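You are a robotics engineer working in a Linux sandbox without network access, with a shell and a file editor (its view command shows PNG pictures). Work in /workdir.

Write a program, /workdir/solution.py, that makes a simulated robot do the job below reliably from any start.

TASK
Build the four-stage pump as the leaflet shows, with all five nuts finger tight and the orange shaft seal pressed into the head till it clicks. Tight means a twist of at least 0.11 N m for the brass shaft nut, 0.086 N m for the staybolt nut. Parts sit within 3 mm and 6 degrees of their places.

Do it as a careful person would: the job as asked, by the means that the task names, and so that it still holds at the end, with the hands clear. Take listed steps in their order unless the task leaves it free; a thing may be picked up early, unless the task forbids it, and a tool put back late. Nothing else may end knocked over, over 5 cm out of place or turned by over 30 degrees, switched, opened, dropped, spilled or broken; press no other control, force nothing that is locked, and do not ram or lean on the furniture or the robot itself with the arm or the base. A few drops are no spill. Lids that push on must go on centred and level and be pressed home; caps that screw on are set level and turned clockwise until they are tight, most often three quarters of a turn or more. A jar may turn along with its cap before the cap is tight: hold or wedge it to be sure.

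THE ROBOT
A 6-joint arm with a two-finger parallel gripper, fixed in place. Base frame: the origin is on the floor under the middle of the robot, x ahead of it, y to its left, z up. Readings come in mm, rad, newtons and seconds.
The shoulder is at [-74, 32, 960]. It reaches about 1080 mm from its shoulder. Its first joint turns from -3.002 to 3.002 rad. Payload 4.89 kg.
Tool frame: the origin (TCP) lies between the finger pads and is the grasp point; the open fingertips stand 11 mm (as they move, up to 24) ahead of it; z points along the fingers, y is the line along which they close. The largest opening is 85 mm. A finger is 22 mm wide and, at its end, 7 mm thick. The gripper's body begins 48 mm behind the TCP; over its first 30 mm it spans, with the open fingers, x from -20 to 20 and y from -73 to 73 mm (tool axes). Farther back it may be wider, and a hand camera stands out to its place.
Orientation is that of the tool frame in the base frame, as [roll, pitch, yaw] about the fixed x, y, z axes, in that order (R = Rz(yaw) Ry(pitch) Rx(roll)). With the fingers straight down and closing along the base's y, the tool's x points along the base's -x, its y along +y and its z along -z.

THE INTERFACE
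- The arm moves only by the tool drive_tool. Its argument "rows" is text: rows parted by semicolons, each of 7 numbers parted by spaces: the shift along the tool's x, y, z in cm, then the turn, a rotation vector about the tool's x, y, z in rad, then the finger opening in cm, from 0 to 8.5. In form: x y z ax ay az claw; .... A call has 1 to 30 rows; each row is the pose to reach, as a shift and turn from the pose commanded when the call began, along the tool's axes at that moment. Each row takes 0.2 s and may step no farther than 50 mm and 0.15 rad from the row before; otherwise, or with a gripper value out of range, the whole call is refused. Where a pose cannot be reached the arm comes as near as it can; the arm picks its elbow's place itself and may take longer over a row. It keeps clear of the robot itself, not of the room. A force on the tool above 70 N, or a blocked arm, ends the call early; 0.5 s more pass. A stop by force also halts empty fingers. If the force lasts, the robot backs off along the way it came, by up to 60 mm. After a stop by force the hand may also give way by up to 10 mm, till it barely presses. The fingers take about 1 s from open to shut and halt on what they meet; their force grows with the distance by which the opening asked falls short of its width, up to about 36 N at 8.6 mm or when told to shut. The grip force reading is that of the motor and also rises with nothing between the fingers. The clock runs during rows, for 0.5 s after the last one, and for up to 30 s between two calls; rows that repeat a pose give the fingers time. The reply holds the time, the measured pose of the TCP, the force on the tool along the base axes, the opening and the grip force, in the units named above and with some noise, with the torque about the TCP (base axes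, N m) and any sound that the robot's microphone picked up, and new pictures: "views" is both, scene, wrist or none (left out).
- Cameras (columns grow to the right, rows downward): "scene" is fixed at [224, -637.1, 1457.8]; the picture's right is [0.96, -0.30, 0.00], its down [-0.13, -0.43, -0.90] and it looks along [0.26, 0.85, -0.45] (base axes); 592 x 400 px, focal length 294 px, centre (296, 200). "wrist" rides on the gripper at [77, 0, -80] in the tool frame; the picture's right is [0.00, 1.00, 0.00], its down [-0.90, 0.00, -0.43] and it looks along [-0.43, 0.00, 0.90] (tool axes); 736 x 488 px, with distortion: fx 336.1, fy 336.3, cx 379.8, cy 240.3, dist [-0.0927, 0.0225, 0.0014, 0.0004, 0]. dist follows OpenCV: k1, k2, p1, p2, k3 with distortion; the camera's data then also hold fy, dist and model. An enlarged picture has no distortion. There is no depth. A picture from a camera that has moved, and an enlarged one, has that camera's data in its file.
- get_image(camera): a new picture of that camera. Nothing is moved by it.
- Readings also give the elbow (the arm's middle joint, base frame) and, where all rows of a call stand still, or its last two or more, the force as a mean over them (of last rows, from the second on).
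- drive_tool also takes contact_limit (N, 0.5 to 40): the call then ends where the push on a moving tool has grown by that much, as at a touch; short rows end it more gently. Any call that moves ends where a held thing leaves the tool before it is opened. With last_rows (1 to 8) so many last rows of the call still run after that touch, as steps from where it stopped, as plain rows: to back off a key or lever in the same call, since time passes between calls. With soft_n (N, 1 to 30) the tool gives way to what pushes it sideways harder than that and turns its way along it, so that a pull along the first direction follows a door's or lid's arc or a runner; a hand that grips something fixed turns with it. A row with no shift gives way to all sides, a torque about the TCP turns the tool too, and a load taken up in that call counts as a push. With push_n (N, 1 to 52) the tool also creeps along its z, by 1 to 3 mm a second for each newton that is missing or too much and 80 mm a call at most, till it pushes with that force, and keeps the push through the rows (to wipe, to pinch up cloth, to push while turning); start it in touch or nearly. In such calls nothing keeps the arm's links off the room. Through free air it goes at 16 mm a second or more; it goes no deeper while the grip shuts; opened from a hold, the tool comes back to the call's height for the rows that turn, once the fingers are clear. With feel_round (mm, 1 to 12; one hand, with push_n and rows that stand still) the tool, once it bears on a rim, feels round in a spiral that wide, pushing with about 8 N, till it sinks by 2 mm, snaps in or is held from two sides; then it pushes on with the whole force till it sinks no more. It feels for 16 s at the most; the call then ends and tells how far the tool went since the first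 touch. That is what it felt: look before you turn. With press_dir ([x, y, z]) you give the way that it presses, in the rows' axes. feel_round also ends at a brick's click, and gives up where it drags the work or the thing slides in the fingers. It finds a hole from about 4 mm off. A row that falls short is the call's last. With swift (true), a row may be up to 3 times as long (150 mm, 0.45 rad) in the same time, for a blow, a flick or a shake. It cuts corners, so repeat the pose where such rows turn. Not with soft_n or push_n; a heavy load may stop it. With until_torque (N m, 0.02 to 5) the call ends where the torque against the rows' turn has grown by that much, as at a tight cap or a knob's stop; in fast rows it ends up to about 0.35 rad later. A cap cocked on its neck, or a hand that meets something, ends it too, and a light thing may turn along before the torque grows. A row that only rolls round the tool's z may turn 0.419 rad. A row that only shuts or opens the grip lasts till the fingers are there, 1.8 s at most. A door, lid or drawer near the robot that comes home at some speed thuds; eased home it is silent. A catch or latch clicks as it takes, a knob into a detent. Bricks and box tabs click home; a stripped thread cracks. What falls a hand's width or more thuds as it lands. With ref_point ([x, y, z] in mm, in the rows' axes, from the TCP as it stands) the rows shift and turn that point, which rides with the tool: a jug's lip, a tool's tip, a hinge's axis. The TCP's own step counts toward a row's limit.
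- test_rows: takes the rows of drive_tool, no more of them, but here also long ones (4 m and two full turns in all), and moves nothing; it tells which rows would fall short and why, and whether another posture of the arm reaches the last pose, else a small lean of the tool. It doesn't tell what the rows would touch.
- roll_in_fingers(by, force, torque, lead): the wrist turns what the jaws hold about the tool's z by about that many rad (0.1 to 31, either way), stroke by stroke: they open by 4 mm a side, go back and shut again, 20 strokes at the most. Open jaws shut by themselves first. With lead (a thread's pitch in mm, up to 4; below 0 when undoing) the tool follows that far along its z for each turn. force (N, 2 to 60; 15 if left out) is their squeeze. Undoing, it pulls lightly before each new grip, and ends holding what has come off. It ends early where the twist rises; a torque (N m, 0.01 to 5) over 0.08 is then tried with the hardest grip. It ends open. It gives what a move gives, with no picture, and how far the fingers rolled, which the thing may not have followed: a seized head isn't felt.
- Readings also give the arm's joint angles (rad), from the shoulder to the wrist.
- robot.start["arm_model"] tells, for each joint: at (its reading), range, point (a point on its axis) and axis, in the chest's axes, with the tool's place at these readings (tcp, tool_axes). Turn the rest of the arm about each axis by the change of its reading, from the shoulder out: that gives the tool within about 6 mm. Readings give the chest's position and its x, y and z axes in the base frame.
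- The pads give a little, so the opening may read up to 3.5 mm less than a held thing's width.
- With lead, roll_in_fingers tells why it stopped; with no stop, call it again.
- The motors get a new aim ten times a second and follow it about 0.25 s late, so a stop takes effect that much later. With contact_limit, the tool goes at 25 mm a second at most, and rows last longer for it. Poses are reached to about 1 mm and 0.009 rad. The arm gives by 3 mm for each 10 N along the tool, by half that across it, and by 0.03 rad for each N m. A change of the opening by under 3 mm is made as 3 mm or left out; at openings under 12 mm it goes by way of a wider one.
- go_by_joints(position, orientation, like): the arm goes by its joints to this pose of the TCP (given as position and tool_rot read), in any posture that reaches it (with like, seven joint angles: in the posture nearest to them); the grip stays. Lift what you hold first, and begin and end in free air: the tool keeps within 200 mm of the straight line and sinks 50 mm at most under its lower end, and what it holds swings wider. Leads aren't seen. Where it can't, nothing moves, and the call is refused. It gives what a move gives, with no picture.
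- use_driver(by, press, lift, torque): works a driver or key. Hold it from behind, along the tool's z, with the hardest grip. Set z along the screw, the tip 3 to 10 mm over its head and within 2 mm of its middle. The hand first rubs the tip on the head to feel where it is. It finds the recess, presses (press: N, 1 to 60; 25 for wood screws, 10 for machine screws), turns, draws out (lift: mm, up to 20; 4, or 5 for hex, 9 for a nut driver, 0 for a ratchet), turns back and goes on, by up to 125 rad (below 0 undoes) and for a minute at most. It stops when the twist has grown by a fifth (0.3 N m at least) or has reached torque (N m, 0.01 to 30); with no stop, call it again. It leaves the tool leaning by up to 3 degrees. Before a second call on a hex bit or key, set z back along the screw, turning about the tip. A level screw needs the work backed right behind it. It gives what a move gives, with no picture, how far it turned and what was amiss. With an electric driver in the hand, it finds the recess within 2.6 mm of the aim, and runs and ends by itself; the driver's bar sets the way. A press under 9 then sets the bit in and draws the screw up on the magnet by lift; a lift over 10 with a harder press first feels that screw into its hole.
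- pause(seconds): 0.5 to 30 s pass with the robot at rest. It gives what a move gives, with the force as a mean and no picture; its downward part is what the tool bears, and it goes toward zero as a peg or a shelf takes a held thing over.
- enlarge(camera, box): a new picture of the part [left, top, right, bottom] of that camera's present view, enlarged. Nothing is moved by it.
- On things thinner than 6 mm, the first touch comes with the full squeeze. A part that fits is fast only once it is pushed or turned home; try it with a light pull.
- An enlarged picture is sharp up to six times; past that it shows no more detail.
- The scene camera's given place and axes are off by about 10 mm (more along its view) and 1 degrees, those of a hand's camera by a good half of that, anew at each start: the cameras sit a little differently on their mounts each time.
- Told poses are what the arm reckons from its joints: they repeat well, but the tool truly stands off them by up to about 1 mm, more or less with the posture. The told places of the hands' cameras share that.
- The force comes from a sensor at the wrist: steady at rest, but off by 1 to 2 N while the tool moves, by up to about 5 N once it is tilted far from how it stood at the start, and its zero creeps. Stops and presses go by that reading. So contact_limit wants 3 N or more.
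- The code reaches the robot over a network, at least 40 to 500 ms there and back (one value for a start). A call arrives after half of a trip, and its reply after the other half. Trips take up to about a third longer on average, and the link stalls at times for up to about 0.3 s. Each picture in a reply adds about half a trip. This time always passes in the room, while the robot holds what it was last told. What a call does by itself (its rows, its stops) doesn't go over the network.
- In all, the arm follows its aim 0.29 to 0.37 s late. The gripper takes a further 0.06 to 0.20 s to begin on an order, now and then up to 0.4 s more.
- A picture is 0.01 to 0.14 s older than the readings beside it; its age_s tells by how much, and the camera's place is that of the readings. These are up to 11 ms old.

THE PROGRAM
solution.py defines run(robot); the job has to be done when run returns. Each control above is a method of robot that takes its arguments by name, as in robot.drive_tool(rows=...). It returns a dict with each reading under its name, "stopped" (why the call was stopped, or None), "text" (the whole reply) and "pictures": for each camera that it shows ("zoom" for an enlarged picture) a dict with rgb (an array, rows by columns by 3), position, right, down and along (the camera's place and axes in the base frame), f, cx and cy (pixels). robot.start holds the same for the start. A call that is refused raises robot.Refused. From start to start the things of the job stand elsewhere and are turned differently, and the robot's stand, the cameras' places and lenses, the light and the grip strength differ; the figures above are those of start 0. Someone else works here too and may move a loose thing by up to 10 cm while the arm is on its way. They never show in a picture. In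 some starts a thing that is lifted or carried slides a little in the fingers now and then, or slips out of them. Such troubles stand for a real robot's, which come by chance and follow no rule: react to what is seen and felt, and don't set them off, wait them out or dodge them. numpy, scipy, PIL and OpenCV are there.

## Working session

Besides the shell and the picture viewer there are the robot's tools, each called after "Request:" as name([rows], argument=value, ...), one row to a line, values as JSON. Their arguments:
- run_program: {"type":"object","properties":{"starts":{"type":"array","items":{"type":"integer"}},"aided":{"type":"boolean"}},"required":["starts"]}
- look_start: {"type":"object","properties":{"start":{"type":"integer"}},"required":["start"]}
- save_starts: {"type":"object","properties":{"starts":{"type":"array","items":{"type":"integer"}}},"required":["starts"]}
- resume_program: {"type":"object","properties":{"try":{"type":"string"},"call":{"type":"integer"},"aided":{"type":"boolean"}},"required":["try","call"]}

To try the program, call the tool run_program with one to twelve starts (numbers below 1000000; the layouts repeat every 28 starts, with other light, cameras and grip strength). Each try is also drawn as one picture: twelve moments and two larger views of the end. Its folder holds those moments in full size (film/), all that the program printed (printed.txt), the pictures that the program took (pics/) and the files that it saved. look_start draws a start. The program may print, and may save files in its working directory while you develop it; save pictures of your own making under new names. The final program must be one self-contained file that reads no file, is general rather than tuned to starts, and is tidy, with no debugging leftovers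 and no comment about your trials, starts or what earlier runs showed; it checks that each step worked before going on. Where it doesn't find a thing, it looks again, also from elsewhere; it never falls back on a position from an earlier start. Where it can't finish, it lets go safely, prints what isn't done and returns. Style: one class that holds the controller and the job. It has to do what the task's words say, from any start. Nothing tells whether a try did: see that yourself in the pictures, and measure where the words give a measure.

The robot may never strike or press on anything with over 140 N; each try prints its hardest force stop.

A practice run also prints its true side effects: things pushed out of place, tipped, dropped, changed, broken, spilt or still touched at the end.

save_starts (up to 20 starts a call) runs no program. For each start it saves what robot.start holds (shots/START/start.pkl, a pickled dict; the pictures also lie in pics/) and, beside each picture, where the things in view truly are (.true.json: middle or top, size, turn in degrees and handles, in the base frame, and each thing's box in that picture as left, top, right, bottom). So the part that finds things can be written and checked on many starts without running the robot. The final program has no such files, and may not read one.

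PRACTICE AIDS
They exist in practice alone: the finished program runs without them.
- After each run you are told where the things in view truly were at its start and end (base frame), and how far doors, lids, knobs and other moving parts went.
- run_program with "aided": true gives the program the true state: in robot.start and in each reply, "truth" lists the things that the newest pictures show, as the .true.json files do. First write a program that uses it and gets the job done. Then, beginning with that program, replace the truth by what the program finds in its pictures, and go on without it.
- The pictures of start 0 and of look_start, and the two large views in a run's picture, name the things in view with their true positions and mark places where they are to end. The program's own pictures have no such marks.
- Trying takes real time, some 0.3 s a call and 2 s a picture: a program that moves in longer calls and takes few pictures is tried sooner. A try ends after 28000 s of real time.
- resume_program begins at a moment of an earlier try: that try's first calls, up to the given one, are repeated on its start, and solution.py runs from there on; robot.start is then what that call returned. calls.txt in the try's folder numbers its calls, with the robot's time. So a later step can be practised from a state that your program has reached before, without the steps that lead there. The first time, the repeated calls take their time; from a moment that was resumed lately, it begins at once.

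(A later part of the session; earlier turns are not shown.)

```bash
cd /workdir && wc -l dev/pump.py && sed -n 1,420p dev/pump.py
```

```text
1013 dev/pump.py
"""Builds the four-stage pump. Lengths are in mm, angles in rad, poses in the base frame.

The hand camera is calibrated on the pump base, the loose parts are found by their edges, and each
is picked up, measured in the fingers, put on and checked. A part's place is the middle of its underside.
"""
from itertools import product
from types import SimpleNamespace as Record

import cv2
import numpy as np
from scipy.ndimage import maximum_filter, maximum_filter1d
from scipy.optimize import least_squares
from scipy.spatial.transform import Rotation

EYE = np.eye(3)
UP = EYE[2]


def turn(vector):
    return Rotation.from_rotvec(vector).as_matrix()


def turn_of(matrix):
    return Rotation.from_matrix(matrix).as_rotvec()


def wrap(angle, period=2 * np.pi):
    return (angle + period / 2) % period - period / 2


def upright(yaw, lean=0.0):
    """Tool pointing down, its camera on the side opposite to yaw; lean tips the fingers toward yaw."""
    return turn(UP * yaw) @ np.diag([-1.0, 1.0, -1.0]) @ turn([0, -lean, 0])


def yaw_of(rot):
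    return np.arctan2(-rot[0, 1], rot[1, 1])


def apart(a, b):
    return np.linalg.norm(a[..., :2] - b[..., :2], axis=-1)


def square(half, step, height=0.0):
    g = np.arange(-round(half / step), round(half / step) + 1) * step
    x, y = np.meshgrid(g, g)
    return np.stack([x, y, np.full(x.shape, height)], -1)


def ring(radius, height, count=36, at=(0, 0)):
    a = (np.arange(count) + 0.5) * 2 * np.pi / count
    return np.stack([np.cos(a), np.sin(a), 0 * a], 1) * radius + [*at, height]


def circle(radius, height, sign, count=36, at=(0, 0)):
    """Edge samples (point, way to the bright side); sign 1 is bright inside."""
    return np.hstack([ring(radius, height, count, at), ring(-sign, 0, count)])


def flats(apothems, height, sign, length, count, phase=0.0):
    """Edge samples on the sides of a polygon; at phase 0 the first side faces +y."""
    rows = []
    for k, apothem in enumerate(apothems):
        rot = turn(UP * (phase + 2 * np.pi * k / len(apothems)))
        rows += [[*rot @ [x, apothem, height], *-sign * rot[:, 1]] for x in np.linspace(-length / 2, length / 2, count)]
    return np.array(rows)


def part_kind(edges, radius, height, width, depth, early, cell, period=0.0, spin=0.175, offset=0.0, lead=0.0,
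              channels=(0, 1, 2), light=(-9, 9), warmth=(-0.3, 0.3)):
    """A kind of part.

    width: the opening that holds it; depth: the fingertips' height over its underside; offset: the grip's
    distance from its axis; early: how far above its seat the carrying ends; cell, spin: steps of the search
    in a picture; period: its symmetry; lead: its thread's pitch; light, warmth: its tint against the bench.
    """
    return Record(edges=np.vstack(edges), radius=radius, height=height, width=width, depth=depth, early=early, cell=cell,
                  period=period, yaws=np.arange(0, period, spin) if period else np.zeros(1), offset=offset, lead=lead,
                  channels=list(channels), light=light, warmth=warmth)


HEX = np.pi / 3
CORNERS = [(40, 40), (-40, 40), (40, -40), (-40, -40)]
SPIGOT = np.vstack([circle(38.35, 46.9, 1, 48), circle(35.5, 46.9, -1, 48)])
BASE = np.vstack([SPIGOT, *(circle(3.75, 153.5, 1, 16, at) for at in CORNERS), circle(3.2, 170.8, 1, 16),
                  flats([75.1, 80.1] * 2, 8.9, -1, 130, 14)])
BOSS = np.vstack([circle(19.1, 24.5, 1), circle(13.15, 24.5, -1)])
KINDS = {
    "head": part_kind([BOSS, flats([51.25] * 4, 10.8, 1, 80, 10), *(circle(6.25, 10.8, -1, 12, at) for at in CORNERS)],
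                      radius=70, height=25, width=40, depth=14, early=0, cell=0.7, period=np.pi / 2, spin=0.03,
                      channels=[2], warmth=(-9, -0.2)),
    "jacket": part_kind([circle(41.9, 91.1, 1, 48), circle(40.8, 91.1, -1, 48)],
                        radius=43, height=91, width=3.6, depth=75, early=17, cell=0.6, offset=41.8, warmth=(-0.5, 0.5)),
    "chamber": part_kind([circle(37.65, 24.4, 1, 48), circle(35.85, 24.4, -1, 48), circle(11.25, 3, -1)],
                         radius=38, height=25, width=76, depth=7, early=0, cell=0.7, warmth=(-0.5, 0.5)),
    "impeller": part_kind([flats([6.75] * 6, 11.7, -1, 6, 6, HEX / 2), circle(9.85, 11.7, 1), circle(28.25, 2.2, 1, 48)],
                          radius=29, height=12, width=56.7, depth=1, early=19, cell=0.6, period=HEX, warmth=(0.05, 9)),
    "seal": part_kind([circle(11.2, 10, 1), circle(5.7, 10, -1)],
                      radius=12, height=10, width=23.9, depth=3, early=5, cell=0.5, channels=[0], warmth=(0.6, 9)),
    "shaft nut": part_kind([flats([8.85] * 6, 11, 1, 8, 6), circle(7.0, 11, -1)],
                           radius=11, height=11, width=18.7, depth=2, early=10.4, cell=0.5, period=HEX, lead=1.75,
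                           warmth=(0.18, 9)),
    "sleeve": part_kind([circle(9.5, 10, 1), circle(8.15, 10, -1)],
                        radius=10.5, height=10, width=20.8, depth=2, early=0, cell=0.45, light=(-9, -0.2)),
    "staybolt nut": part_kind([flats([7.85] * 6, 9.6, 1, 7, 6), circle(6.05, 9.6, -1)],
                              radius=10, height=10, width=16.9, depth=2, early=8, cell=0.5, period=HEX, lead=1.5,
                              light=(-0.7, 9)),
}
STAGE = [("chamber", 43.5), ("impeller", 50), ("sleeve", 62)]
STEPS = ([(name, (0, 0, height + 22 * stage)) for stage in range(4) for name, height in STAGE][:-1]
         + [("shaft nut", (0, 0, 128)), ("jacket", (0, 0, 43.5)), ("head", (0, 0, 133))]
         + [("staybolt nut", (*CORNERS[k], 144)) for k in (0, 3, 1, 2)] + [("seal", (0, 0, 153))])
STATIONS = [(0, 30), (-340, 30), (340, 30), (-170, 150), (170, 150), (-170, -90), (170, -90),
            (-520, 150), (520, 150), (-520, -90), (520, -90)]
SHAFT_TOP = 171
IMPELLER_DRAG = 0.03  # the shaft nut turns the impellers clockwise within their play
ROLL_TORQUE, FULL_TWIST, LEAST_TWIST = 0.3, 0.22, 0.16
USUAL_BENCH = 740.0
CAMERA_AT = np.array([77.0, 0.0, -80.0])
WRIST_BACK, WRIST_ASIDE, ARM_LINK, ARM_REACH = 242, 136, 408, 913
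MAP_HALF, MAP_CELL = 900, 2


def fingertip(opening):
    """How far the fingertips stand ahead of the TCP."""
    return np.sqrt(57.15 ** 2 - (opening / 2 - 5.2) ** 2) - 32.2


def hand_outline(opening):
    """Points on the fingers, their links, the gripper's body and the camera, in tool axes."""
    tip, half = fingertip(opening), opening / 2
    levels = [(tip, 11, half, half + 7.5), (tip - 6, 11, half, half + 13.5), (tip - 34, 13, half, half + 15),
              (tip - 42, 15, half, half + 32), (-48, 19, 0, 55 + 0.22 * opening), (-68, 20, 0, 64 + 0.11 * opening)]
    points = [(x, side * y, z) for z, wide, inner, outer in levels for x in (-wide, 0, wide) for side in (-1, 1)
              for y in np.linspace(inner, outer, int((outer - inner) / 9) + 2)]
    points += [(x, y, -80) for x in (-54, -46, 70, 77, 84, 91, 98) for y in range(-14, 15, 7)] + [(98, 0, -100), (54, 0, -105)]
    return np.vstack([points, *(ring(39, z, 32) for z in (-92, -120, -150, -180))])


def gaps(points, blocks):
    """How far each point lies beside and above each block (x, y, yaw, half length, half width, rounding, top)."""
    local = ((points[:, 0] + 1j * points[:, 1])[:, None] - blocks[:, 0] - 1j * blocks[:, 1]) * np.exp(-1j * blocks[:, 2])
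    along, across = abs(local.real) - blocks[:, 3], abs(local.imag) - blocks[:, 4]
    beside = np.hypot(np.maximum(along, 0), np.maximum(across, 0)) + np.minimum(np.maximum(along, across), 0)
    return beside - blocks[:, 5], points[:, 2:] - blocks[:, 6]


def project(view, points):
    q = (points - view.at) @ view.axes
    return q[..., :2] / np.maximum(q[..., 2:], 1) * view.f + view.centre


def sample(image, pixels):
    """Picture values at these pixels, NaN outside."""
    flat = pixels.reshape(-1, 2).astype(np.float32)
    padded = np.resize(flat, (-(-len(flat) // 1024), 1024, 2))
    values = cv2.remap(image, padded, None, cv2.INTER_LINEAR, borderValue=(np.nan,) * 4)
    return values.reshape(-1, *image.shape[2:])[:len(flat)].reshape(pixels.shape[:-1] + image.shape[2:])


def in_channels(view, kind):
    return Record(**{**vars(view), "rgb": view.rgb[..., kind.channels]})


def edges_seen(view, kind, rot, place):
    """A kind's edges; for a dark part also its outline against the lighter ground, as seen from this camera."""
    if kind.light[1] > 0:
        return kind.edges
    outline = circle(kind.radius, 1, -1, 48)
    outline[outline[:, 3:] @ rot.T @ (view.at - place) < 0, 2] = kind.height - 1
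    return np.vstack([kind.edges, outline])


def brightness(view, place, blur):
    """Log brightness, blurred by so many mm at this place."""
    sigma = max(0.6, blur * view.f / max((place - view.at) @ view.axes[:, 2], 50))
    return np.log(cv2.GaussianBlur(view.rgb.mean(-1), (0, 0), sigma) + 12)


def match(view, edges, rot, centre, half, step, yaws=(0,)):
    """How well the edges fit for each shift in the model's plane: scores, places, yaws."""
    image = brightness(view, centre, 0.6 * step)
    n = round(half / step)
    scores = np.zeros((len(yaws), 2 * n + 1, 2 * n + 1), np.float32)
    for height in np.unique(edges[:, 2]):
        level = edges[edges[:, 2] == height]
        m = int(np.hypot(level[:, 0], level[:, 1]).max() / step) + 2
        flat = sample(image, project(view, square((n + m) * step, step, height) @ rot.T + centre))
        slope = np.dstack(np.gradient(flat)[::-1])
        slope = np.nan_to_num(slope / np.sqrt((slope ** 2).sum(-1, keepdims=True) + 0.05 ** 2))
        for k, yaw in enumerate(yaws):
            spin = turn(UP * yaw)[:2, :2]
            cells = np.rint(level[:, :2] @ spin.T / step).astype(int) + m
            kernel = np.zeros((2 * m + 1, 2 * m + 1, 2), np.float32)
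            np.add.at(kernel, (cells[:, 1], cells[:, 0]), level[:, 3:5] @ spin.T)
            scores[k] += cv2.matchTemplate(slope, kernel, cv2.TM_CCORR)
    return scores.max(0) / len(edges), square(n * step, step) @ rot.T + centre, np.asarray(yaws)[scores.argmax(0)]


def best_match(view, edges, starts, half, step, yaws=(0,)):
    """The best of match() over several (rot, centre) starts: score, rot, place."""
    best = (-1, None, None)
    for rot, centre in starts:
        scores, places, angles = match(view, edges, rot, centre, half, step, yaws)
        i = np.unravel_index(scores.argmax(), scores.shape)
        if scores[i] > best[0]:
            best = (scores[i], rot @ turn(UP * angles[i]), places[i])
    return best


def trace(view, edges, rot, place, span):
    """For each edge sample the sight ray (camera axes) of the picture's edge near it, and its weight."""
    points, normals = edges[:, :3] @ rot.T + place, edges[:, 3:] @ rot.T
    steps = np.linspace(-span, span, 21)
    gap = max(span / 5, 0.8 * np.linalg.norm(place - view.at) / view.f)
    image = brightness(view, place, 0.6 * gap)
    ahead, behind = (sample(image, project(view, points[:, None] + normals[:, None] * (steps + side)[:, None]))
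                     for side in (gap, -gap))
    rise = np.nan_to_num(ahead - behind)
    peaks = np.zeros(rise.shape, bool)
    peaks[:, 1:-1] = (rise[:, 1:-1] > rise[:, :-2]) & (rise[:, 1:-1] >= rise[:, 2:]) & (rise[:, 1:-1] > 0)
    merit = peaks * rise / np.hypot(rise, 0.15) * (1 - 0.6 * (steps / span) ** 2)
    rows, k = np.arange(len(edges)), np.clip(merit.argmax(1), 1, 19)
    a, b, c = (rise[rows, k + j] for j in (-1, 0, 1))
    shift = steps[k] + np.clip(0.5 * (c - a) / np.maximum(2 * b - a - c, 1e-6), -1, 1) * span / 10
    rays = (points + normals * shift[:, None] - view.at) @ view.axes
    return rays, np.maximum(merit[rows, k], 0)


def misfit(at, axes, edges, rot, place, rays):
    """Distances between the model's edges and the sight rays."""
    across = np.cross(np.cross(edges[:, 3:], UP) @ rot.T, rays @ axes.T)
    return ((edges[:, :3] @ rot.T + place - at) * across).sum(1) / np.linalg.norm(across, axis=1)


def softened(errors, weights, scale):
    return errors / scale / (1 + (errors / scale) ** 2) ** 0.35 * weights


def refine(view, edges, rot, place, leeway, spans, axes=EYE):
    """Fit a pose to the picture; leeway is the expected error of its shifts along and turns about these axes."""
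    leeway, x = np.array(leeway, float), np.zeros(6)

    def pose(x):
        return turn(axes @ (x[3:] * leeway[3:])) @ rot, place + axes @ (x[:3] * leeway[:3])

    def errors(x):
        return np.r_[softened(misfit(view.at, view.axes, edges, *pose(x), rays), weights, span / 5), x]

    for span in spans:
        rays, weights = trace(view, edges, *pose(x), span)
        weights = weights * np.sqrt(40 / len(edges))
        x = least_squares(errors, x, method="lm", max_nfev=150).x
    return trace(view, edges, *pose(x), spans[-1])[1].mean(), *pose(x)


def bore_turn(view, rot, place):
    """How far an impeller's hexagonal bore is turned from this pose, by the directions of its edges."""
    cells = square(8.4, 0.15, 11.7)
    down, right = np.gradient(sample(brightness(view, place, 0.15), project(view, cells @ rot.T + place)))
    slope, spoke = np.nan_to_num(right + 1j * down), cells[..., 0] + 1j * cells[..., 1]
    on_bore = (abs(abs(spoke) - 7.2) < 1.2) & (abs(np.cos(np.angle(slope) - np.angle(spoke))) > 0.8)
    weights = on_bore * abs(slope) ** 2 / (abs(slope) ** 2 + 0.04 ** 2)
    return np.angle((weights * np.exp(6j * np.angle(slope))).sum()) / 6


def fit_part(view, kind, starts, half, yaws, leeway, axes=EYE):
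    """Search for a part round these starts and fit its pose: score, rot, place."""
    view, edges = in_channels(view, kind), edges_seen(view, kind, *starts[0])
    score, rot, place = best_match(view, edges, starts, half, kind.cell, yaws)
    _, rot, place = refine(view, edges, rot, place, np.array(leeway) * [1, 1, 1, 1, 1, kind.period > 0], (1.0, 0.5), axes)
    if kind is KINDS["impeller"]:
        rot = rot @ turn(UP * bore_turn(view, rot, place))
    return score, rot, place


def tint_suits(view, kind, place):
    """Whether the thing at this place differs from its surroundings as this kind does."""
    inside = np.vstack([ring(share * min(kind.radius, 43), kind.height) for share in (0.6, 0.72, 0.85)])
    inside, around = (np.log(sample(view.rgb, project(view, points + place)) + 8)
                      for points in (inside, ring(kind.radius + 9, 0)))
    inside, around = (values[~np.isnan(values[:, 0])] for values in (inside, around))
    if not len(inside) or not len(around):
        return False
    tint = inside - np.median(around, 0)
    light, warmth = np.median(tint.mean(1)), np.percentile(tint[:, 0] - tint[:, 2], 75)
    return kind.light[0] < light < kind.light[1] and kind.warmth[0] < warmth < kind.warmth[1]


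def spot_parts(view, name, bench):
    """Places on the bench where the picture may show this kind of part, with their scores."""
    kind = KINDS[name]
    sight = view.axes @ np.r_[(np.array(view.rgb.shape[1::-1]) / 2 - view.centre) / view.f, 1]
    centre = view.at + sight * (bench + kind.height - view.at[2]) / sight[2] - kind.height * UP
    edges, yaws = (BOSS, (0,)) if name == "head" else (edges_seen(view, kind, EYE, centre), kind.yaws)
    scores, places, _ = match(in_channels(view, kind), edges, EYE, centre, 165, kind.cell, yaws)
    peaks = (scores == maximum_filter(scores, 31)) & (scores > (0.24 if name in ("sleeve", "jacket") else 0.4))
    return [(score, name, place) for score, place in zip(scores[peaks], places[peaks]) if tint_suits(view, kind, place)]


def ring_mean(image, inner, outer, step):
    distance = np.linalg.norm(square(outer, step), axis=-1)
    kernel = ((distance >= inner) & (distance <= outer)).astype(np.float32)
    return cv2.filter2D(image, -1, kernel / kernel.sum())


def spot_base(view, bench):
    """The score and place of what looks most like a bright ring on a blue block."""
    places = square(650, 2) + [*(view.at + 500 * view.axes[:, 2])[:2], bench]
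    rgb = np.nan_to_num(sample(view.rgb, project(view, places + 46 * UP)))
    blue = np.clip(((rgb[..., 2] - rgb[..., 0]) / (rgb.sum(-1) + 30) - 0.06) / 0.08, 0, 1)
    red = np.log(rgb[..., 0] + 20)
    ridge = np.tanh(np.maximum(cv2.GaussianBlur(red, (0, 0), 0.6) - cv2.medianBlur(red, 5), 0) / 0.15)
    scores = (ring_mean(blue, 14, 31, 2) * ring_mean(blue, 42, 50, 2)
              * (ring_mean(ridge, 35, 38.6, 2) - ring_mean(ridge, 24, 32, 2)))
    i = np.unravel_index(scores.argmax(), scores.shape)
    return scores[i], places[i]


def bare_patch(view, places, near):
    """Which of these map cells belong to the plain, unbroken surface that fills most of the near ones."""
    shade = np.log(sample(cv2.GaussianBlur(view.rgb, (0, 0), 1.0), project(view, places)) + 12)
    plain = np.hypot(*np.gradient(shade, axis=(0, 1))).max(-1) < 0.035
    labels = cv2.connectedComponents(cv2.erode(plain.astype(np.uint8), np.ones((3, 3), np.uint8)), connectivity=4)[1]
    return labels == 1 + np.bincount(labels[near], minlength=2)[1:].argmax()


def distance_from(cells):
    return cv2.distanceTransform((~cells).astype(np.uint8), cv2.DIST_L2, 5) * MAP_CELL


class PumpBuilder:
    """The controller and the job. A RuntimeError is a setback that is tried again; a LookupError ends the job."""

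    def __init__(self, robot):
        self.robot = robot
        self.steps, self.on_pump, self.capped, self.clicked = list(STEPS), False, False, False
        start = robot.start
        self.read(start)
        self.aim = self.position, self.rot
        self.opening = min(start["gripper_width"], 85.0)
        self.shoulder = np.array(start["chest position"]) + start["arm_model"]["point"][0]
        lens = start["pictures"]["wrist"]
        self.lens = Record(f=lens["f"], centre=np.array([lens["cx"], lens["cy"]]), size=lens["rgb"].shape[1::-1],
                           axes=self.rot.T @ np.array([lens["right"], lens["down"], lens["along"]]).T)
        self.mount_error = np.zeros(6)
        self.base, self.yaw = None, 0.0
        self.bare = np.zeros(square(MAP_HALF, MAP_CELL).shape[:2], bool)
        self.bench_cells, self.scenery = np.zeros((0, 3)), []
        self.parts, self.held, self.last_seen = [], None, None

    # Moving

    def read(self, reply):
        self.reply = reply
        self.clicked |= "snap" in reply["text"]
        self.position = np.array(reply["position"], float)
        self.rot = Rotation.from_euler("xyz", reply["tool_rot"]).as_matrix()
        return reply

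    def polar(self, point):
        x, y = point[:2] - self.shoulder[:2]
        return np.hypot(x, y), np.arctan2(y, x)

    def at_polar(self, radius, azimuth, height):
        return np.array([*self.shoulder[:2] + radius * np.array([np.cos(azimuth), np.sin(azimuth)]), height])

    def heading(self, point):
        """The direction of the arm's plane with the wrist over this point."""
        radius, azimuth = self.polar(point)
        return azimuth - np.arcsin(min(WRIST_ASIDE / radius, 1))

    def overreach(self, place, rot):
        return np.linalg.norm(place - WRIST_BACK * rot[:, 2] - self.shoulder) - ARM_REACH

    def rows(self, poses):
        (place, rot), swing, rows = self.aim, np.zeros(3), []
        for p, r in poses:
            short = turn_of(rot.T @ r)
            long = short * (1 - 2 * np.pi / max(np.linalg.norm(short), 1e-6))
            swing = short if np.linalg.norm(short - swing) <= np.linalg.norm(long - swing) else long
            rows.append(" ".join(f"{v:.5f}" for v in [*(p - place) @ rot / 10, *swing, self.opening / 10]))
        return ";".join(rows)

    def drive(self, waypoints, step=45.0, rest=1, **options):
        """Go through the poses in straight legs; False if the robot stopped on the way."""
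        poses, (place, rot) = [], self.aim
        for p, r in waypoints:
            swing = turn_of(rot.T @ r)
            count = int(max(np.linalg.norm(p - place) / step, np.linalg.norm(swing) / 0.135)) + 1
            poses += [(place + (p - place) * k / count, rot @ turn(swing * k / count)) for k in range(1, count + 1)]
            place, rot = p, r
        for first in range(0, len(poses), 24):
            batch = poses[first:first + 24]
            place, rot = batch[-1]
            reply = self.read(self.robot.drive_tool(rows=self.rows(batch + batch[-1:] * rest), **options))
            arrived = not reply["stopped"] and np.linalg.norm(place - self.position) < 8
            if arrived:
                self.aim = (place + self.position) / 2, turn(0.3 * turn_of(self.rot @ rot.T)) @ rot
            else:
                self.aim = self.position, self.rot
            self.check_hold()
            if not arrived:
                return False
        return True

    def settle(self, place, rot):
        """Close in on a pose nearby."""
        for _ in range(3):
            self.drive([(place, rot)])
            if apart(place, self.position) < 0.4:
                break

    def grip(self, opening):
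        self.opening = opening
        self.read(self.robot.drive_tool(rows=self.rows([self.aim] * 3)))

    def rise(self, height, step=45.0):
        if height > self.position[2]:
            self.drive([(np.r_[self.aim[0][:2], height], self.aim[1])], step)
```

```bash
cd /workdir && sed -n 420,800p dev/pump.py
```

```text
            self.drive([(np.r_[self.aim[0][:2], height], self.aim[1])], step)

    def arc(self, goal, rot):
        """Poses from here to the goal, swung round the robot's column with the wrist kept unwound."""
        (radius, azimuth), (new_radius, new_azimuth) = self.polar(self.position), self.polar(goal)
        joints, heading = self.reply["joint angles"], self.heading(goal)
        wound = joints[0] - joints[-1]
        yaw, new_yaw = wound + wrap(yaw_of(self.rot) - wound), heading + wrap(yaw_of(rot) - heading)
        tilt, new_tilt = turn_of(upright(yaw).T @ self.rot), turn_of(upright(new_yaw).T @ rot)
        count = int(max(apart(goal, self.position) / 36, abs(new_yaw - yaw) / 0.12)) + 1
        mixed = np.linspace([radius, azimuth, self.position[2], yaw, *tilt],
                            [new_radius, new_azimuth, goal[2], new_yaw, *new_tilt], count + 1)
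        return [(self.at_polar(*m[:3]), upright(m[3]) @ turn(m[4:])) for m in mixed]

    def blocks(self, without=None):
        """All that stands on the bench, as blocks for gaps()."""
        (x, y, bench), yaw = self.base, self.yaw
        tower = (52, 52, 0, bench + 156) if self.capped else (0, 0, 44, bench + 135)
        blocks = [(x, y, yaw, 75, 80, 0, bench + 9), (x, y, yaw, 52, 52, 0, bench + 47), (x, y, yaw, 16, 77, 0, bench + 45),
                  (x, y, yaw, *tower), (x, y, 0, 0, 0, 7, bench + SHAFT_TOP)]
        blocks += [(*self.on_base((*at, 0))[:2], 0, 0, 0, 5, bench + 154) for at in CORNERS]
        blocks += [(*self.on_base((*np.sign(at) * [68, 63], 0))[:2], 0, 0, 0, 8, bench + 16) for at in CORNERS]
        for part in self.others(without):
            if part.name == "head":
                blocks += [(*part.place[:2], part.yaw, 44, 44, 8, bench + 11), (*part.place[:2], 0, 0, 0, 20, bench + 25)]
            else:
                blocks.append((*part.place[:2], 0, 0, 0, part.kind.radius, bench + part.kind.height))
        return np.array(blocks + [block for block in self.scenery
                                  if not without or apart(np.array(block), without.place) > without.kind.radius + 12])

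    def body(self, place, rot, outline):
        """The tool's outline at this pose, with the undersides of the wrist's housings and of the forearm."""
        wrist = place - WRIST_BACK * rot[:, 2]
        right = turn(UP * self.heading(wrist)) @ [0, -1, 0]
        inward = np.cross(rot[:, 2], right) / np.linalg.norm(np.cross(rot[:, 2], right))
        corner = wrist + 100 * inward
        forearm = corner + 127 * right
        bend = np.sqrt(max(ARM_LINK ** 2 - np.linalg.norm(forearm - self.shoulder) ** 2 / 4, 0))
        elbow = (forearm + self.shoulder) / 2 + 0.8 * bend * UP
        legs = [(wrist, corner + 30 * inward), (corner, forearm + 30 * right), (forearm, (forearm + 2 * elbow) / 3)]
        spine = np.vstack([np.linspace(a, b, 9) for a, b in legs])
        underside = np.vstack([ring(70 * np.sin(a), -70 * np.cos(a), count) for a, count in ((0.2, 4), (0.6, 10), (1.05, 14))])
        return np.vstack([outline @ rot.T + place, *(spine[:, None] + underside)])

    def clearance(self, place, rot, opening, blocks):
        points = self.body(place, rot, hand_outline(opening))
        near = np.maximum(*gaps(points[::17], blocks)).min(0) < 90
        return np.maximum(*gaps(points, blocks[near])).min(initial=90)

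    def route(self, goal, rot):
        """The arc to the goal, raised over whatever hand or load would come near, and leaning where the arm is short."""
        outline, floor, blocks = hand_outline(self.opening), 110, self.blocks()
        if self.held:
            radius, floor = self.held.kind.radius, 35
            load = np.vstack([ring(radius, 0, 16), ring(radius / 2, 0, 8)]) @ self.held.rot.T + self.held.place
            outline = np.vstack([hand_outline(self.held.kind.width), load])
        poses, heights = self.arc(goal, rot), []
        for place, r in poses:
            points = self.body(place, r, outline)
            beside, above = gaps(points, blocks)
            lift = np.max(14 - above[beside < 20], initial=self.base[2] + floor - points[:, 2].min())
            heights.append(max(place[2] + lift, min(goal[2], self.position[2])))
        poses = [(np.r_[p[:2], z], r) for (p, r), z in zip(poses, maximum_filter1d(heights, 3))] + [(goal, rot)]
        return [(p, turn(turn(UP * self.polar(p)[1]) @ [0, -max(self.overreach(p, r), 0) / 225, 0]) @ r) for p, r in poses]

    def travel(self, goal, rot):
        if not self.drive(self.route(goal, rot), 36.0 if self.held else 45.0):
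            raise RuntimeError("the arm was stopped on its way")

    # Seeing

    def camera(self, at, axes):
        return at + axes @ self.mount_error[:3], axes @ turn(self.mount_error[3:])

    def look(self, points=None):
        """A picture of the hand camera, enlarged to hold these points."""
        size = np.array(self.lens.size)
        low, high = np.zeros(2), size
        if points is not None:
            at, axes = self.camera(self.position + self.rot @ CAMERA_AT, self.rot @ self.lens.axes)
            pixels = project(Record(at=at, axes=axes, f=self.lens.f, centre=self.lens.centre), points)
            extent = size * np.clip((np.ptp(pixels, axis=0) / size).max(), 1 / 6, 1)
            low = np.clip((pixels.min(0) + pixels.max(0) - extent) / 2, 0, size - extent)
            high = low + extent
        picture = self.robot.enlarge(camera="wrist", box=[int(v) for v in (*low, *high)])["pictures"]["zoom"]
        told = np.array(picture["position"], float), np.array([picture[k] for k in ("right", "down", "along")]).T
        at, axes = self.camera(*told)
        return Record(rgb=picture["rgb"].astype(np.float32), told=told, at=at, axes=axes, f=picture["f"],
                      centre=np.array([picture["cx"], picture["cy"]]))

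    def look_at_part(self, kind, place, margin=12, above=0):
        return self.look(np.vstack([ring(kind.radius + margin, z) for z in (max(kind.height - 25, 0), kind.height + above)]) + place)

    def look_at_base(self, place, margin):
        return self.look(np.vstack([ring(85 + margin, 8), ring(62 + margin, 153)]) + place)

    def base_rot(self):
        """The base's axes: x along its ports, y away from the robot."""
        return turn(UP * (self.yaw - np.pi / 2))

    def on_base(self, points):
        return np.asarray(points) @ self.base_rot().T + self.base

    def find_base(self):
        radius, azimuth = self.polar(self.position)
        for swing in (0, 0.6, -0.6, 1.2, -1.2):
            self.drive(self.arc(self.at_polar(radius, azimuth + swing, USUAL_BENCH + 400), upright(azimuth + swing)))
            view = self.look()
            score, place = max((spot_base(view, USUAL_BENCH + rise) for rise in (-40, -20, 0, 20, 40)), key=lambda s: s[0])
            if score > 0.12 and self.measure_base(place) and self.calibrate():
                return
        raise LookupError("the pump base was not found")

    def measure_base(self, place):
        azimuth = self.polar(place)[1]
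        self.drive(self.arc(place + 330 * UP, upright(azimuth)))
        view = self.look_at_base(place, 45)
        _, _, place = best_match(view, SPIGOT, [(EYE, place + rise * UP) for rise in range(-48, 49, 8)], 60, 1.2)
        sight = place + 46 * UP - view.at
        starts = [(EYE, place + sight / sight[2] * rise) for rise in (-8, -4, 0, 4, 8)]
        _, rot, place = best_match(view, BASE, starts, 3, 1.2, np.arange(0, np.pi / 2, 0.03))
        score, rot, self.base = max((refine(view, BASE, rot @ turn(UP * quarter), place, [5, 5, 5, .01, .01, .05], (3, 1.5, 0.8))
                                     for quarter in (0, np.pi / 2)), key=lambda fit: fit[0])
        self.yaw = azimuth + wrap(yaw_of(rot) + np.pi / 2 - azimuth, np.pi)
        return score > 0.5

    def calibrate(self):
        """Fit the camera's true place on the hand and the base's pose to pictures from several sides."""
        azimuth, views = self.polar(self.base)[1], []

        def errors(x):
            self.mount_error, self.base, self.yaw = x[:6], x[6:9], x[9]
            misses = [softened(misfit(*self.camera(*told), BASE, self.base_rot(), self.base, rays), 0.3 * weights, 0.5)
                      for told, rays, weights in views]
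            return np.concatenate([*misses, x[:3] / 5, x[3:6] / 0.01])

        for swing, lean in [(1.0, 0), (2.0, 0), (1.2, 0.3), (0, -0.45), (-1.2, 0.3), (-2.2, 0), (-1.1, 0), (0, 0)]:
            rot = upright(azimuth + swing, lean)
            self.drive(self.arc(self.base + 150 * UP - 95 * rot[:, 2], rot), rest=2)
            view = self.look_at_base(self.base, 10)
            _, rot, place = best_match(view, BASE, [(self.base_rot(), self.base + rise * UP) for rise in (-3, 0, 3)], 16, 1.0)
            score, rot, place = refine(view, BASE, rot, place, [3, 3, 3, .01, .01, .01], (3, 1.5, 0.8))
            if score > 0.4:
                views.append((view.told, *trace(view, BASE, rot, place, 0.8)))
                errors(least_squares(errors, np.r_[self.mount_error, self.base, self.yaw], x_scale="jac").x)
        return len(views) >= 5

    def missing(self):
        return [name for name in KINDS if sum(part.name == name for part in self.parts) < sum(step[0] == name for step in self.steps)]

    def survey(self, swing=0.0):
        """Search the bench until all the parts that are still needed are known, first where one was last seen."""
        stations = list(self.on_base([(*station, 0) for station in STATIONS]))
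        if self.last_seen is not None:
            stations.insert(0, np.r_[self.last_seen[:2], self.base[2]])
            self.last_seen = None
        for station in stations:
            names = self.missing()
            if not names:
                return
            azimuth = self.polar(station)[1] + swing
            radius, bearing = self.polar(station + 90 * upright(azimuth)[:, 0])
            self.opening = 85.0
            self.travel(self.at_polar(np.clip(radius, 380, 780), bearing, self.base[2] + 360), upright(azimuth))
            self.map_bench(station)
            leads = []
            for corner in ring(152, 0, 4):
                view = self.look((ring(190, 0, 4) + corner) @ turn(UP * azimuth).T + station)
                leads += [lead for name in names for lead in spot_parts(view, name, self.base[2])]
            tried = []
            for _, name, place in sorted(leads, key=lambda lead: (-max(KINDS[lead[1]].radius, 12), -lead[0])):
                taken = any(apart(part.place, place) < max(part.kind.radius, 15) for part in self.parts
                            if part.kind.radius + 3 > KINDS[name].radius)
                on_pump = (abs((place - self.base) @ self.base_rot())[:2] < [80, 75]).all()
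                if not taken and not on_pump and not any(other == name and apart(at, place) < 5 for other, at in tried):
                    tried.append((name, place))
                    self.identify(name, place)

    def identify(self, name, place):
        """Take a close picture of a lead and list the part that it shows, if any."""
        radius = KINDS[name].radius
        view = self.look_at_part(KINDS[name], place)
        fits = [(*fit_part(view, kind, [(EYE, place)], 4, kind.yaws, [1, 1, 1, 0, 0, .05]), other) for other, kind in KINDS.items()
                if abs(kind.radius - radius) < 3 and tint_suits(view, kind, place)]
        score, rot, place, name = max(fits, key=lambda fit: fit[0], default=(0, None, None, None))
        if score > (0.42 if name == "sleeve" else 0.5):
            self.parts = [part for part in self.parts if apart(part.place, place) > radius]
            self.parts.append(Record(name=name, kind=KINDS[name], place=np.r_[place[:2], self.base[2]], yaw=yaw_of(rot), foiled=[]))

    def map_bench(self, station):
        """Extend the map of the bench top; a wide patch behind the pump that isn't bare is the leaflet, leaning back."""
        cells = square(MAP_HALF, MAP_CELL)
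        places = self.on_base(cells)
        self.bare |= bare_patch(self.look(), places, apart(places, station) < 160)
        covered = ~self.bare & (distance_from(distance_from(self.bare) > 100) < 140)
        self.bench_cells = places[::5, ::5][distance_from(covered)[::5, ::5] > 90]
        behind = np.cumsum(covered & (cells[..., 1] > 130), 0) * MAP_CELL
        tops = np.dstack([places[..., :2], self.base[2] + 5 + 2.5 * behind])[::8, ::8]
        standing = (covered & (behind > 0) & (behind < 110))[::8, ::8]
        self.scenery = [(x, y, self.yaw, 8, 8, 0, top) for x, y, top in tops[standing]]

    def sight(self, part):
        """Measure a listed part anew from where the hand is."""
        view = self.look_at_part(part.kind, part.place)
        score, rot, place = fit_part(view, part.kind, [(turn(UP * part.yaw), part.place)], 5, part.kind.yaws, [1, 1, .1, 0, 0, .05])
        if score < 0.38:
            self.parts, self.last_seen = self.others(part), part.place
            raise RuntimeError(f"the {part.name} isn't where it was")
        part.place = np.r_[place[:2], self.base[2]]
        part.yaw += wrap(yaw_of(rot) - part.yaw, part.kind.period or 2 * np.pi)

    def others(self, part):
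        return [other for other in self.parts if other is not part]

    # Picking up and setting down

    def grasp_pose(self, part, grasp):
        kind, yaw, lean = part.kind, part.yaw + grasp.swing, grasp.lean
        tips = [grasp.ahead, kind.offset, kind.depth * np.cos(lean) + 11 * abs(np.sin(lean))]
        rot = upright(yaw, lean)
        return part.place + turn(UP * yaw) @ tips - rot[:, 2] * fingertip(kind.width), rot

    def hover_pose(self, part, grasp):
        place, rot = self.grasp_pose(part, grasp)
        return place + (112 - part.kind.depth) * UP, rot

    def choose_grasp(self, part):
        """The best way to take a part; it is direct if the part can go on the pump without a second grip."""
        kind, options = part.kind, []
        for k, lean, ahead in product(range(36), np.arange(-4, 5) * 0.15, range(-6, 7, 3)):
            aligned = kind.period != HEX or k % 6 == 0
            grasp = Record(part=part, swing=k * np.pi / 18, lean=lean, ahead=ahead, direct=aligned and lean == ahead == 0)
            place, rot = self.grasp_pose(part, grasp)
            wound = abs(wrap(yaw_of(rot) - self.heading(place)))
            foiled = sum(0.1 / (0.1 + np.linalg.norm(turn_of(rot.T @ tried))) for tried in part.foiled)
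            grasp.cost = (40 * (not grasp.direct) + 10 * (not aligned) + 40 * abs(lean) + 3 * wound + 60 * foiled
                          + 2 * abs(ahead - np.clip(20 * lean, -6, 6)))
            covered = kind.height - kind.depth - (11 - ahead * np.sign(lean)) * np.tan(abs(lean))
            if wound < 2.9 and covered > 3 and self.overreach(place, rot) < 0:
                options.append(grasp)
        blocks, best = self.blocks(without=part), Record(part=part, cost=np.inf)
        for grasp in sorted(options, key=lambda option: option.cost):
            if grasp.cost >= best.cost:
                break
            place, rot = self.grasp_pose(part, grasp)
            penalties = {}
            for slack, penalty in ((7, 0), (3.5, 5)):
                opening = min(kind.width + 2 * slack + 2, 85)
                clear = self.clearance(place, rot, opening, blocks)
                penalties[opening] = penalty + 6 * max(6 - clear, 0) + 100 * (clear < 2.5) + 100 * (clear < 0)
            grasp.opening = min(penalties, key=penalties.get)
            grasp.cost += penalties[grasp.opening]
            if grasp.cost < best.cost and self.reachable(self.route(*self.hover_pose(part, grasp)) + [(place, rot)]):
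                best = grasp
        return best

    def reachable(self, poses):
        poses = poses[::-len(poses) // 28][::-1]
        return "fall short" not in self.robot.test_rows(rows=self.rows(poses))["text"]

    def pick(self, grasp):
        """Look at the part from above and again from between the fingers, then grip and lift it."""
        part, kind = grasp.part, grasp.part.kind
        if grasp.cost == np.inf:
            raise LookupError(f"the {part.name} is out of reach")
        self.opening = grasp.opening
        self.travel(*self.hover_pose(part, grasp))
        self.sight(part)
        place, rot = self.grasp_pose(part, grasp)
        part.foiled.append(rot)
        if not self.drive([(place + 60 * UP * (kind.height < 50) + 25 * UP, rot), (place, rot)], contact_limit=6):
            if self.position[2] > place[2] + 2:
                raise RuntimeError(f"the fingers were stopped above the {part.name}")
        if apart(place, self.position) > 1:
            self.drive([(place, rot)])
        self.grip(0)
        self.parts, width = self.others(part), self.reply["gripper_width"]
        if not max(kind.width - 6, 2) < width < kind.width + 4:
            self.grip(grasp.opening)
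            self.last_seen = part.place
            raise RuntimeError(f"the grip missed the {part.name}")
        place = (part.place - self.position) @ self.rot
        self.held = Record(name=part.name, kind=kind, width=width, tries=3 * grasp.direct,
                           rot=self.rot.T @ turn(UP * part.yaw), place=np.array([place[0], -kind.offset, place[2]]))
        self.rise(self.position[2] + 20, step=10)

    def check_hold(self):
        held = self.held
        if held and ("left the tool" in self.reply["text"] or self.reply["gripper_width"] < max(held.width - 4, 1.5)):
            self.held, self.last_seen = None, self.position + self.rot @ held.place
            self.on_pump = held.name == self.steps[0][0] and apart(self.last_seen, self.on_base(self.steps[0][1])) < 60
            raise RuntimeError(f"the {held.name} slipped out of the fingers")

    def let_go(self):
        width, self.held = self.held.width, None
        self.grip(min(width + 9, 85))

    def carrying_pose(self, place, yaw):
        """The tool's pose that has the held part upright at this place, turned to this yaw."""
        rot = turn(UP * yaw) @ self.held.rot.T
        return place - rot @ self.held.place, rot

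    def set_down(self):
        """Put the held part on the nearest roomy spot within easy reach."""
        held, spots, blocks = self.held, self.bench_cells, self.blocks()
        beside = gaps(spots, blocks)[0].min(1) - held.kind.radius
        radii = apart(spots, self.shoulder)
        cost = (apart(spots, self.position) + 12 * np.maximum(55 - beside, 0) + 12 * np.maximum(abs(radii - 620) - 220, 0)
                + 6 * np.maximum(190 - apart(spots, self.base), 0))
        for spot in spots[cost.argsort()[:1500:3]]:
            yaw = yaw_of(self.rot @ held.rot) + self.polar(spot)[1] - yaw_of(self.rot)
            place, rot = self.carrying_pose(spot, yaw)
            if self.clearance(place, rot, held.width + 9, blocks) > 14 and self.reachable(self.route(place, rot)):
                break
        else:
            raise LookupError(f"there is no room for the {held.name}")
        self.travel(place + 35 * UP, rot)
        self.drive([(place - 3 * UP, rot)], contact_limit=5)
        if self.position[2] > place[2] + 22:
            self.bench_cells = spots[apart(spots, spot) > 50]
            raise RuntimeError(f"something is in the way of the {held.name}")
        self.let_go()
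        self.parts.append(Record(name=held.name, kind=held.kind, place=spot, yaw=yaw, foiled=[]))
        self.rise(place[2] + 112 - held.kind.depth)

    def fetch(self, name):
        """Hold a part of this kind with an upright grip, after moving it to a handier spot if need be."""
        for _ in range(4):
            if self.held and self.held.name == name and self.held.tries:
                return
            if self.held:
                self.set_down()
            if self.last_seen is not None:
                self.survey()
            for swing in (0, 1.3, -1.3):
                if not any(part.name == name for part in self.parts):
                    self.survey(swing)
            if name == "head":
                self.clear_round_pump()
            grasps = []
            for part in sorted(self.parts, key=lambda part: abs(apart(part.place, self.shoulder) - 600)):
                if part.name == name and not any(grasp.cost < 12 for grasp in grasps):
                    grasps.append(self.choose_grasp(part))
            if not grasps:
                raise LookupError(f"no {name} was found")
            self.pick(min(grasps, key=lambda option: option.cost))
        raise RuntimeError(f"the {name} can't be taken upright")

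    def clear_round_pump(self):
        """Move the small parts that the head would make hard to get at."""
        for part in [part for part in self.parts if part.name != "head" and apart(part.place, self.base) < 170]:
            self.capped = True
            awkward = self.choose_grasp(part).cost > 25
            self.capped = False
            if awkward:
                self.pick(self.choose_grasp(part))
                self.set_down()

    # Assembling

    def seat_pose(self, seat):
        """The tool's pose that has the held part on this seat, with the fingers between the staybolts."""
        yaw = yaw_of(upright(self.yaw) @ self.held.rot)
        if self.held.kind.period and not self.held.kind.lead:
            yaw -= wrap(yaw - self.yaw - IMPELLER_DRAG * (self.held.name == "impeller"), self.held.kind.period)
        return self.carrying_pose(seat, yaw)

    def inspect_load(self):
        """Measure how the part sits in the fingers."""
        held, kind = self.held, self.held.kind
        rot, place = self.rot @ held.rot, self.position + self.rot @ held.place
        view = self.look_at_part(kind, place - 4 * UP, above=6)
        starts = [(rot, place + self.rot[:, 2] * slide) for slide in np.arange(-2, 9, 1.0)]
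        score, rot, place = fit_part(view, kind, starts, 0.8, (0,), [.3, .3, 2, .01 + .02 * bool(kind.offset), .03, .03], self.rot)
        if score < 0.22:
            held.tries = 0
            raise RuntimeError(f"the {held.name} sits badly in the fingers")
        held.rot, held.place = self.rot.T @ rot, (place - self.position) @ self.rot

    def deliver(self, seat):
        """Thread the held part on as far as the fingers can take it."""
```

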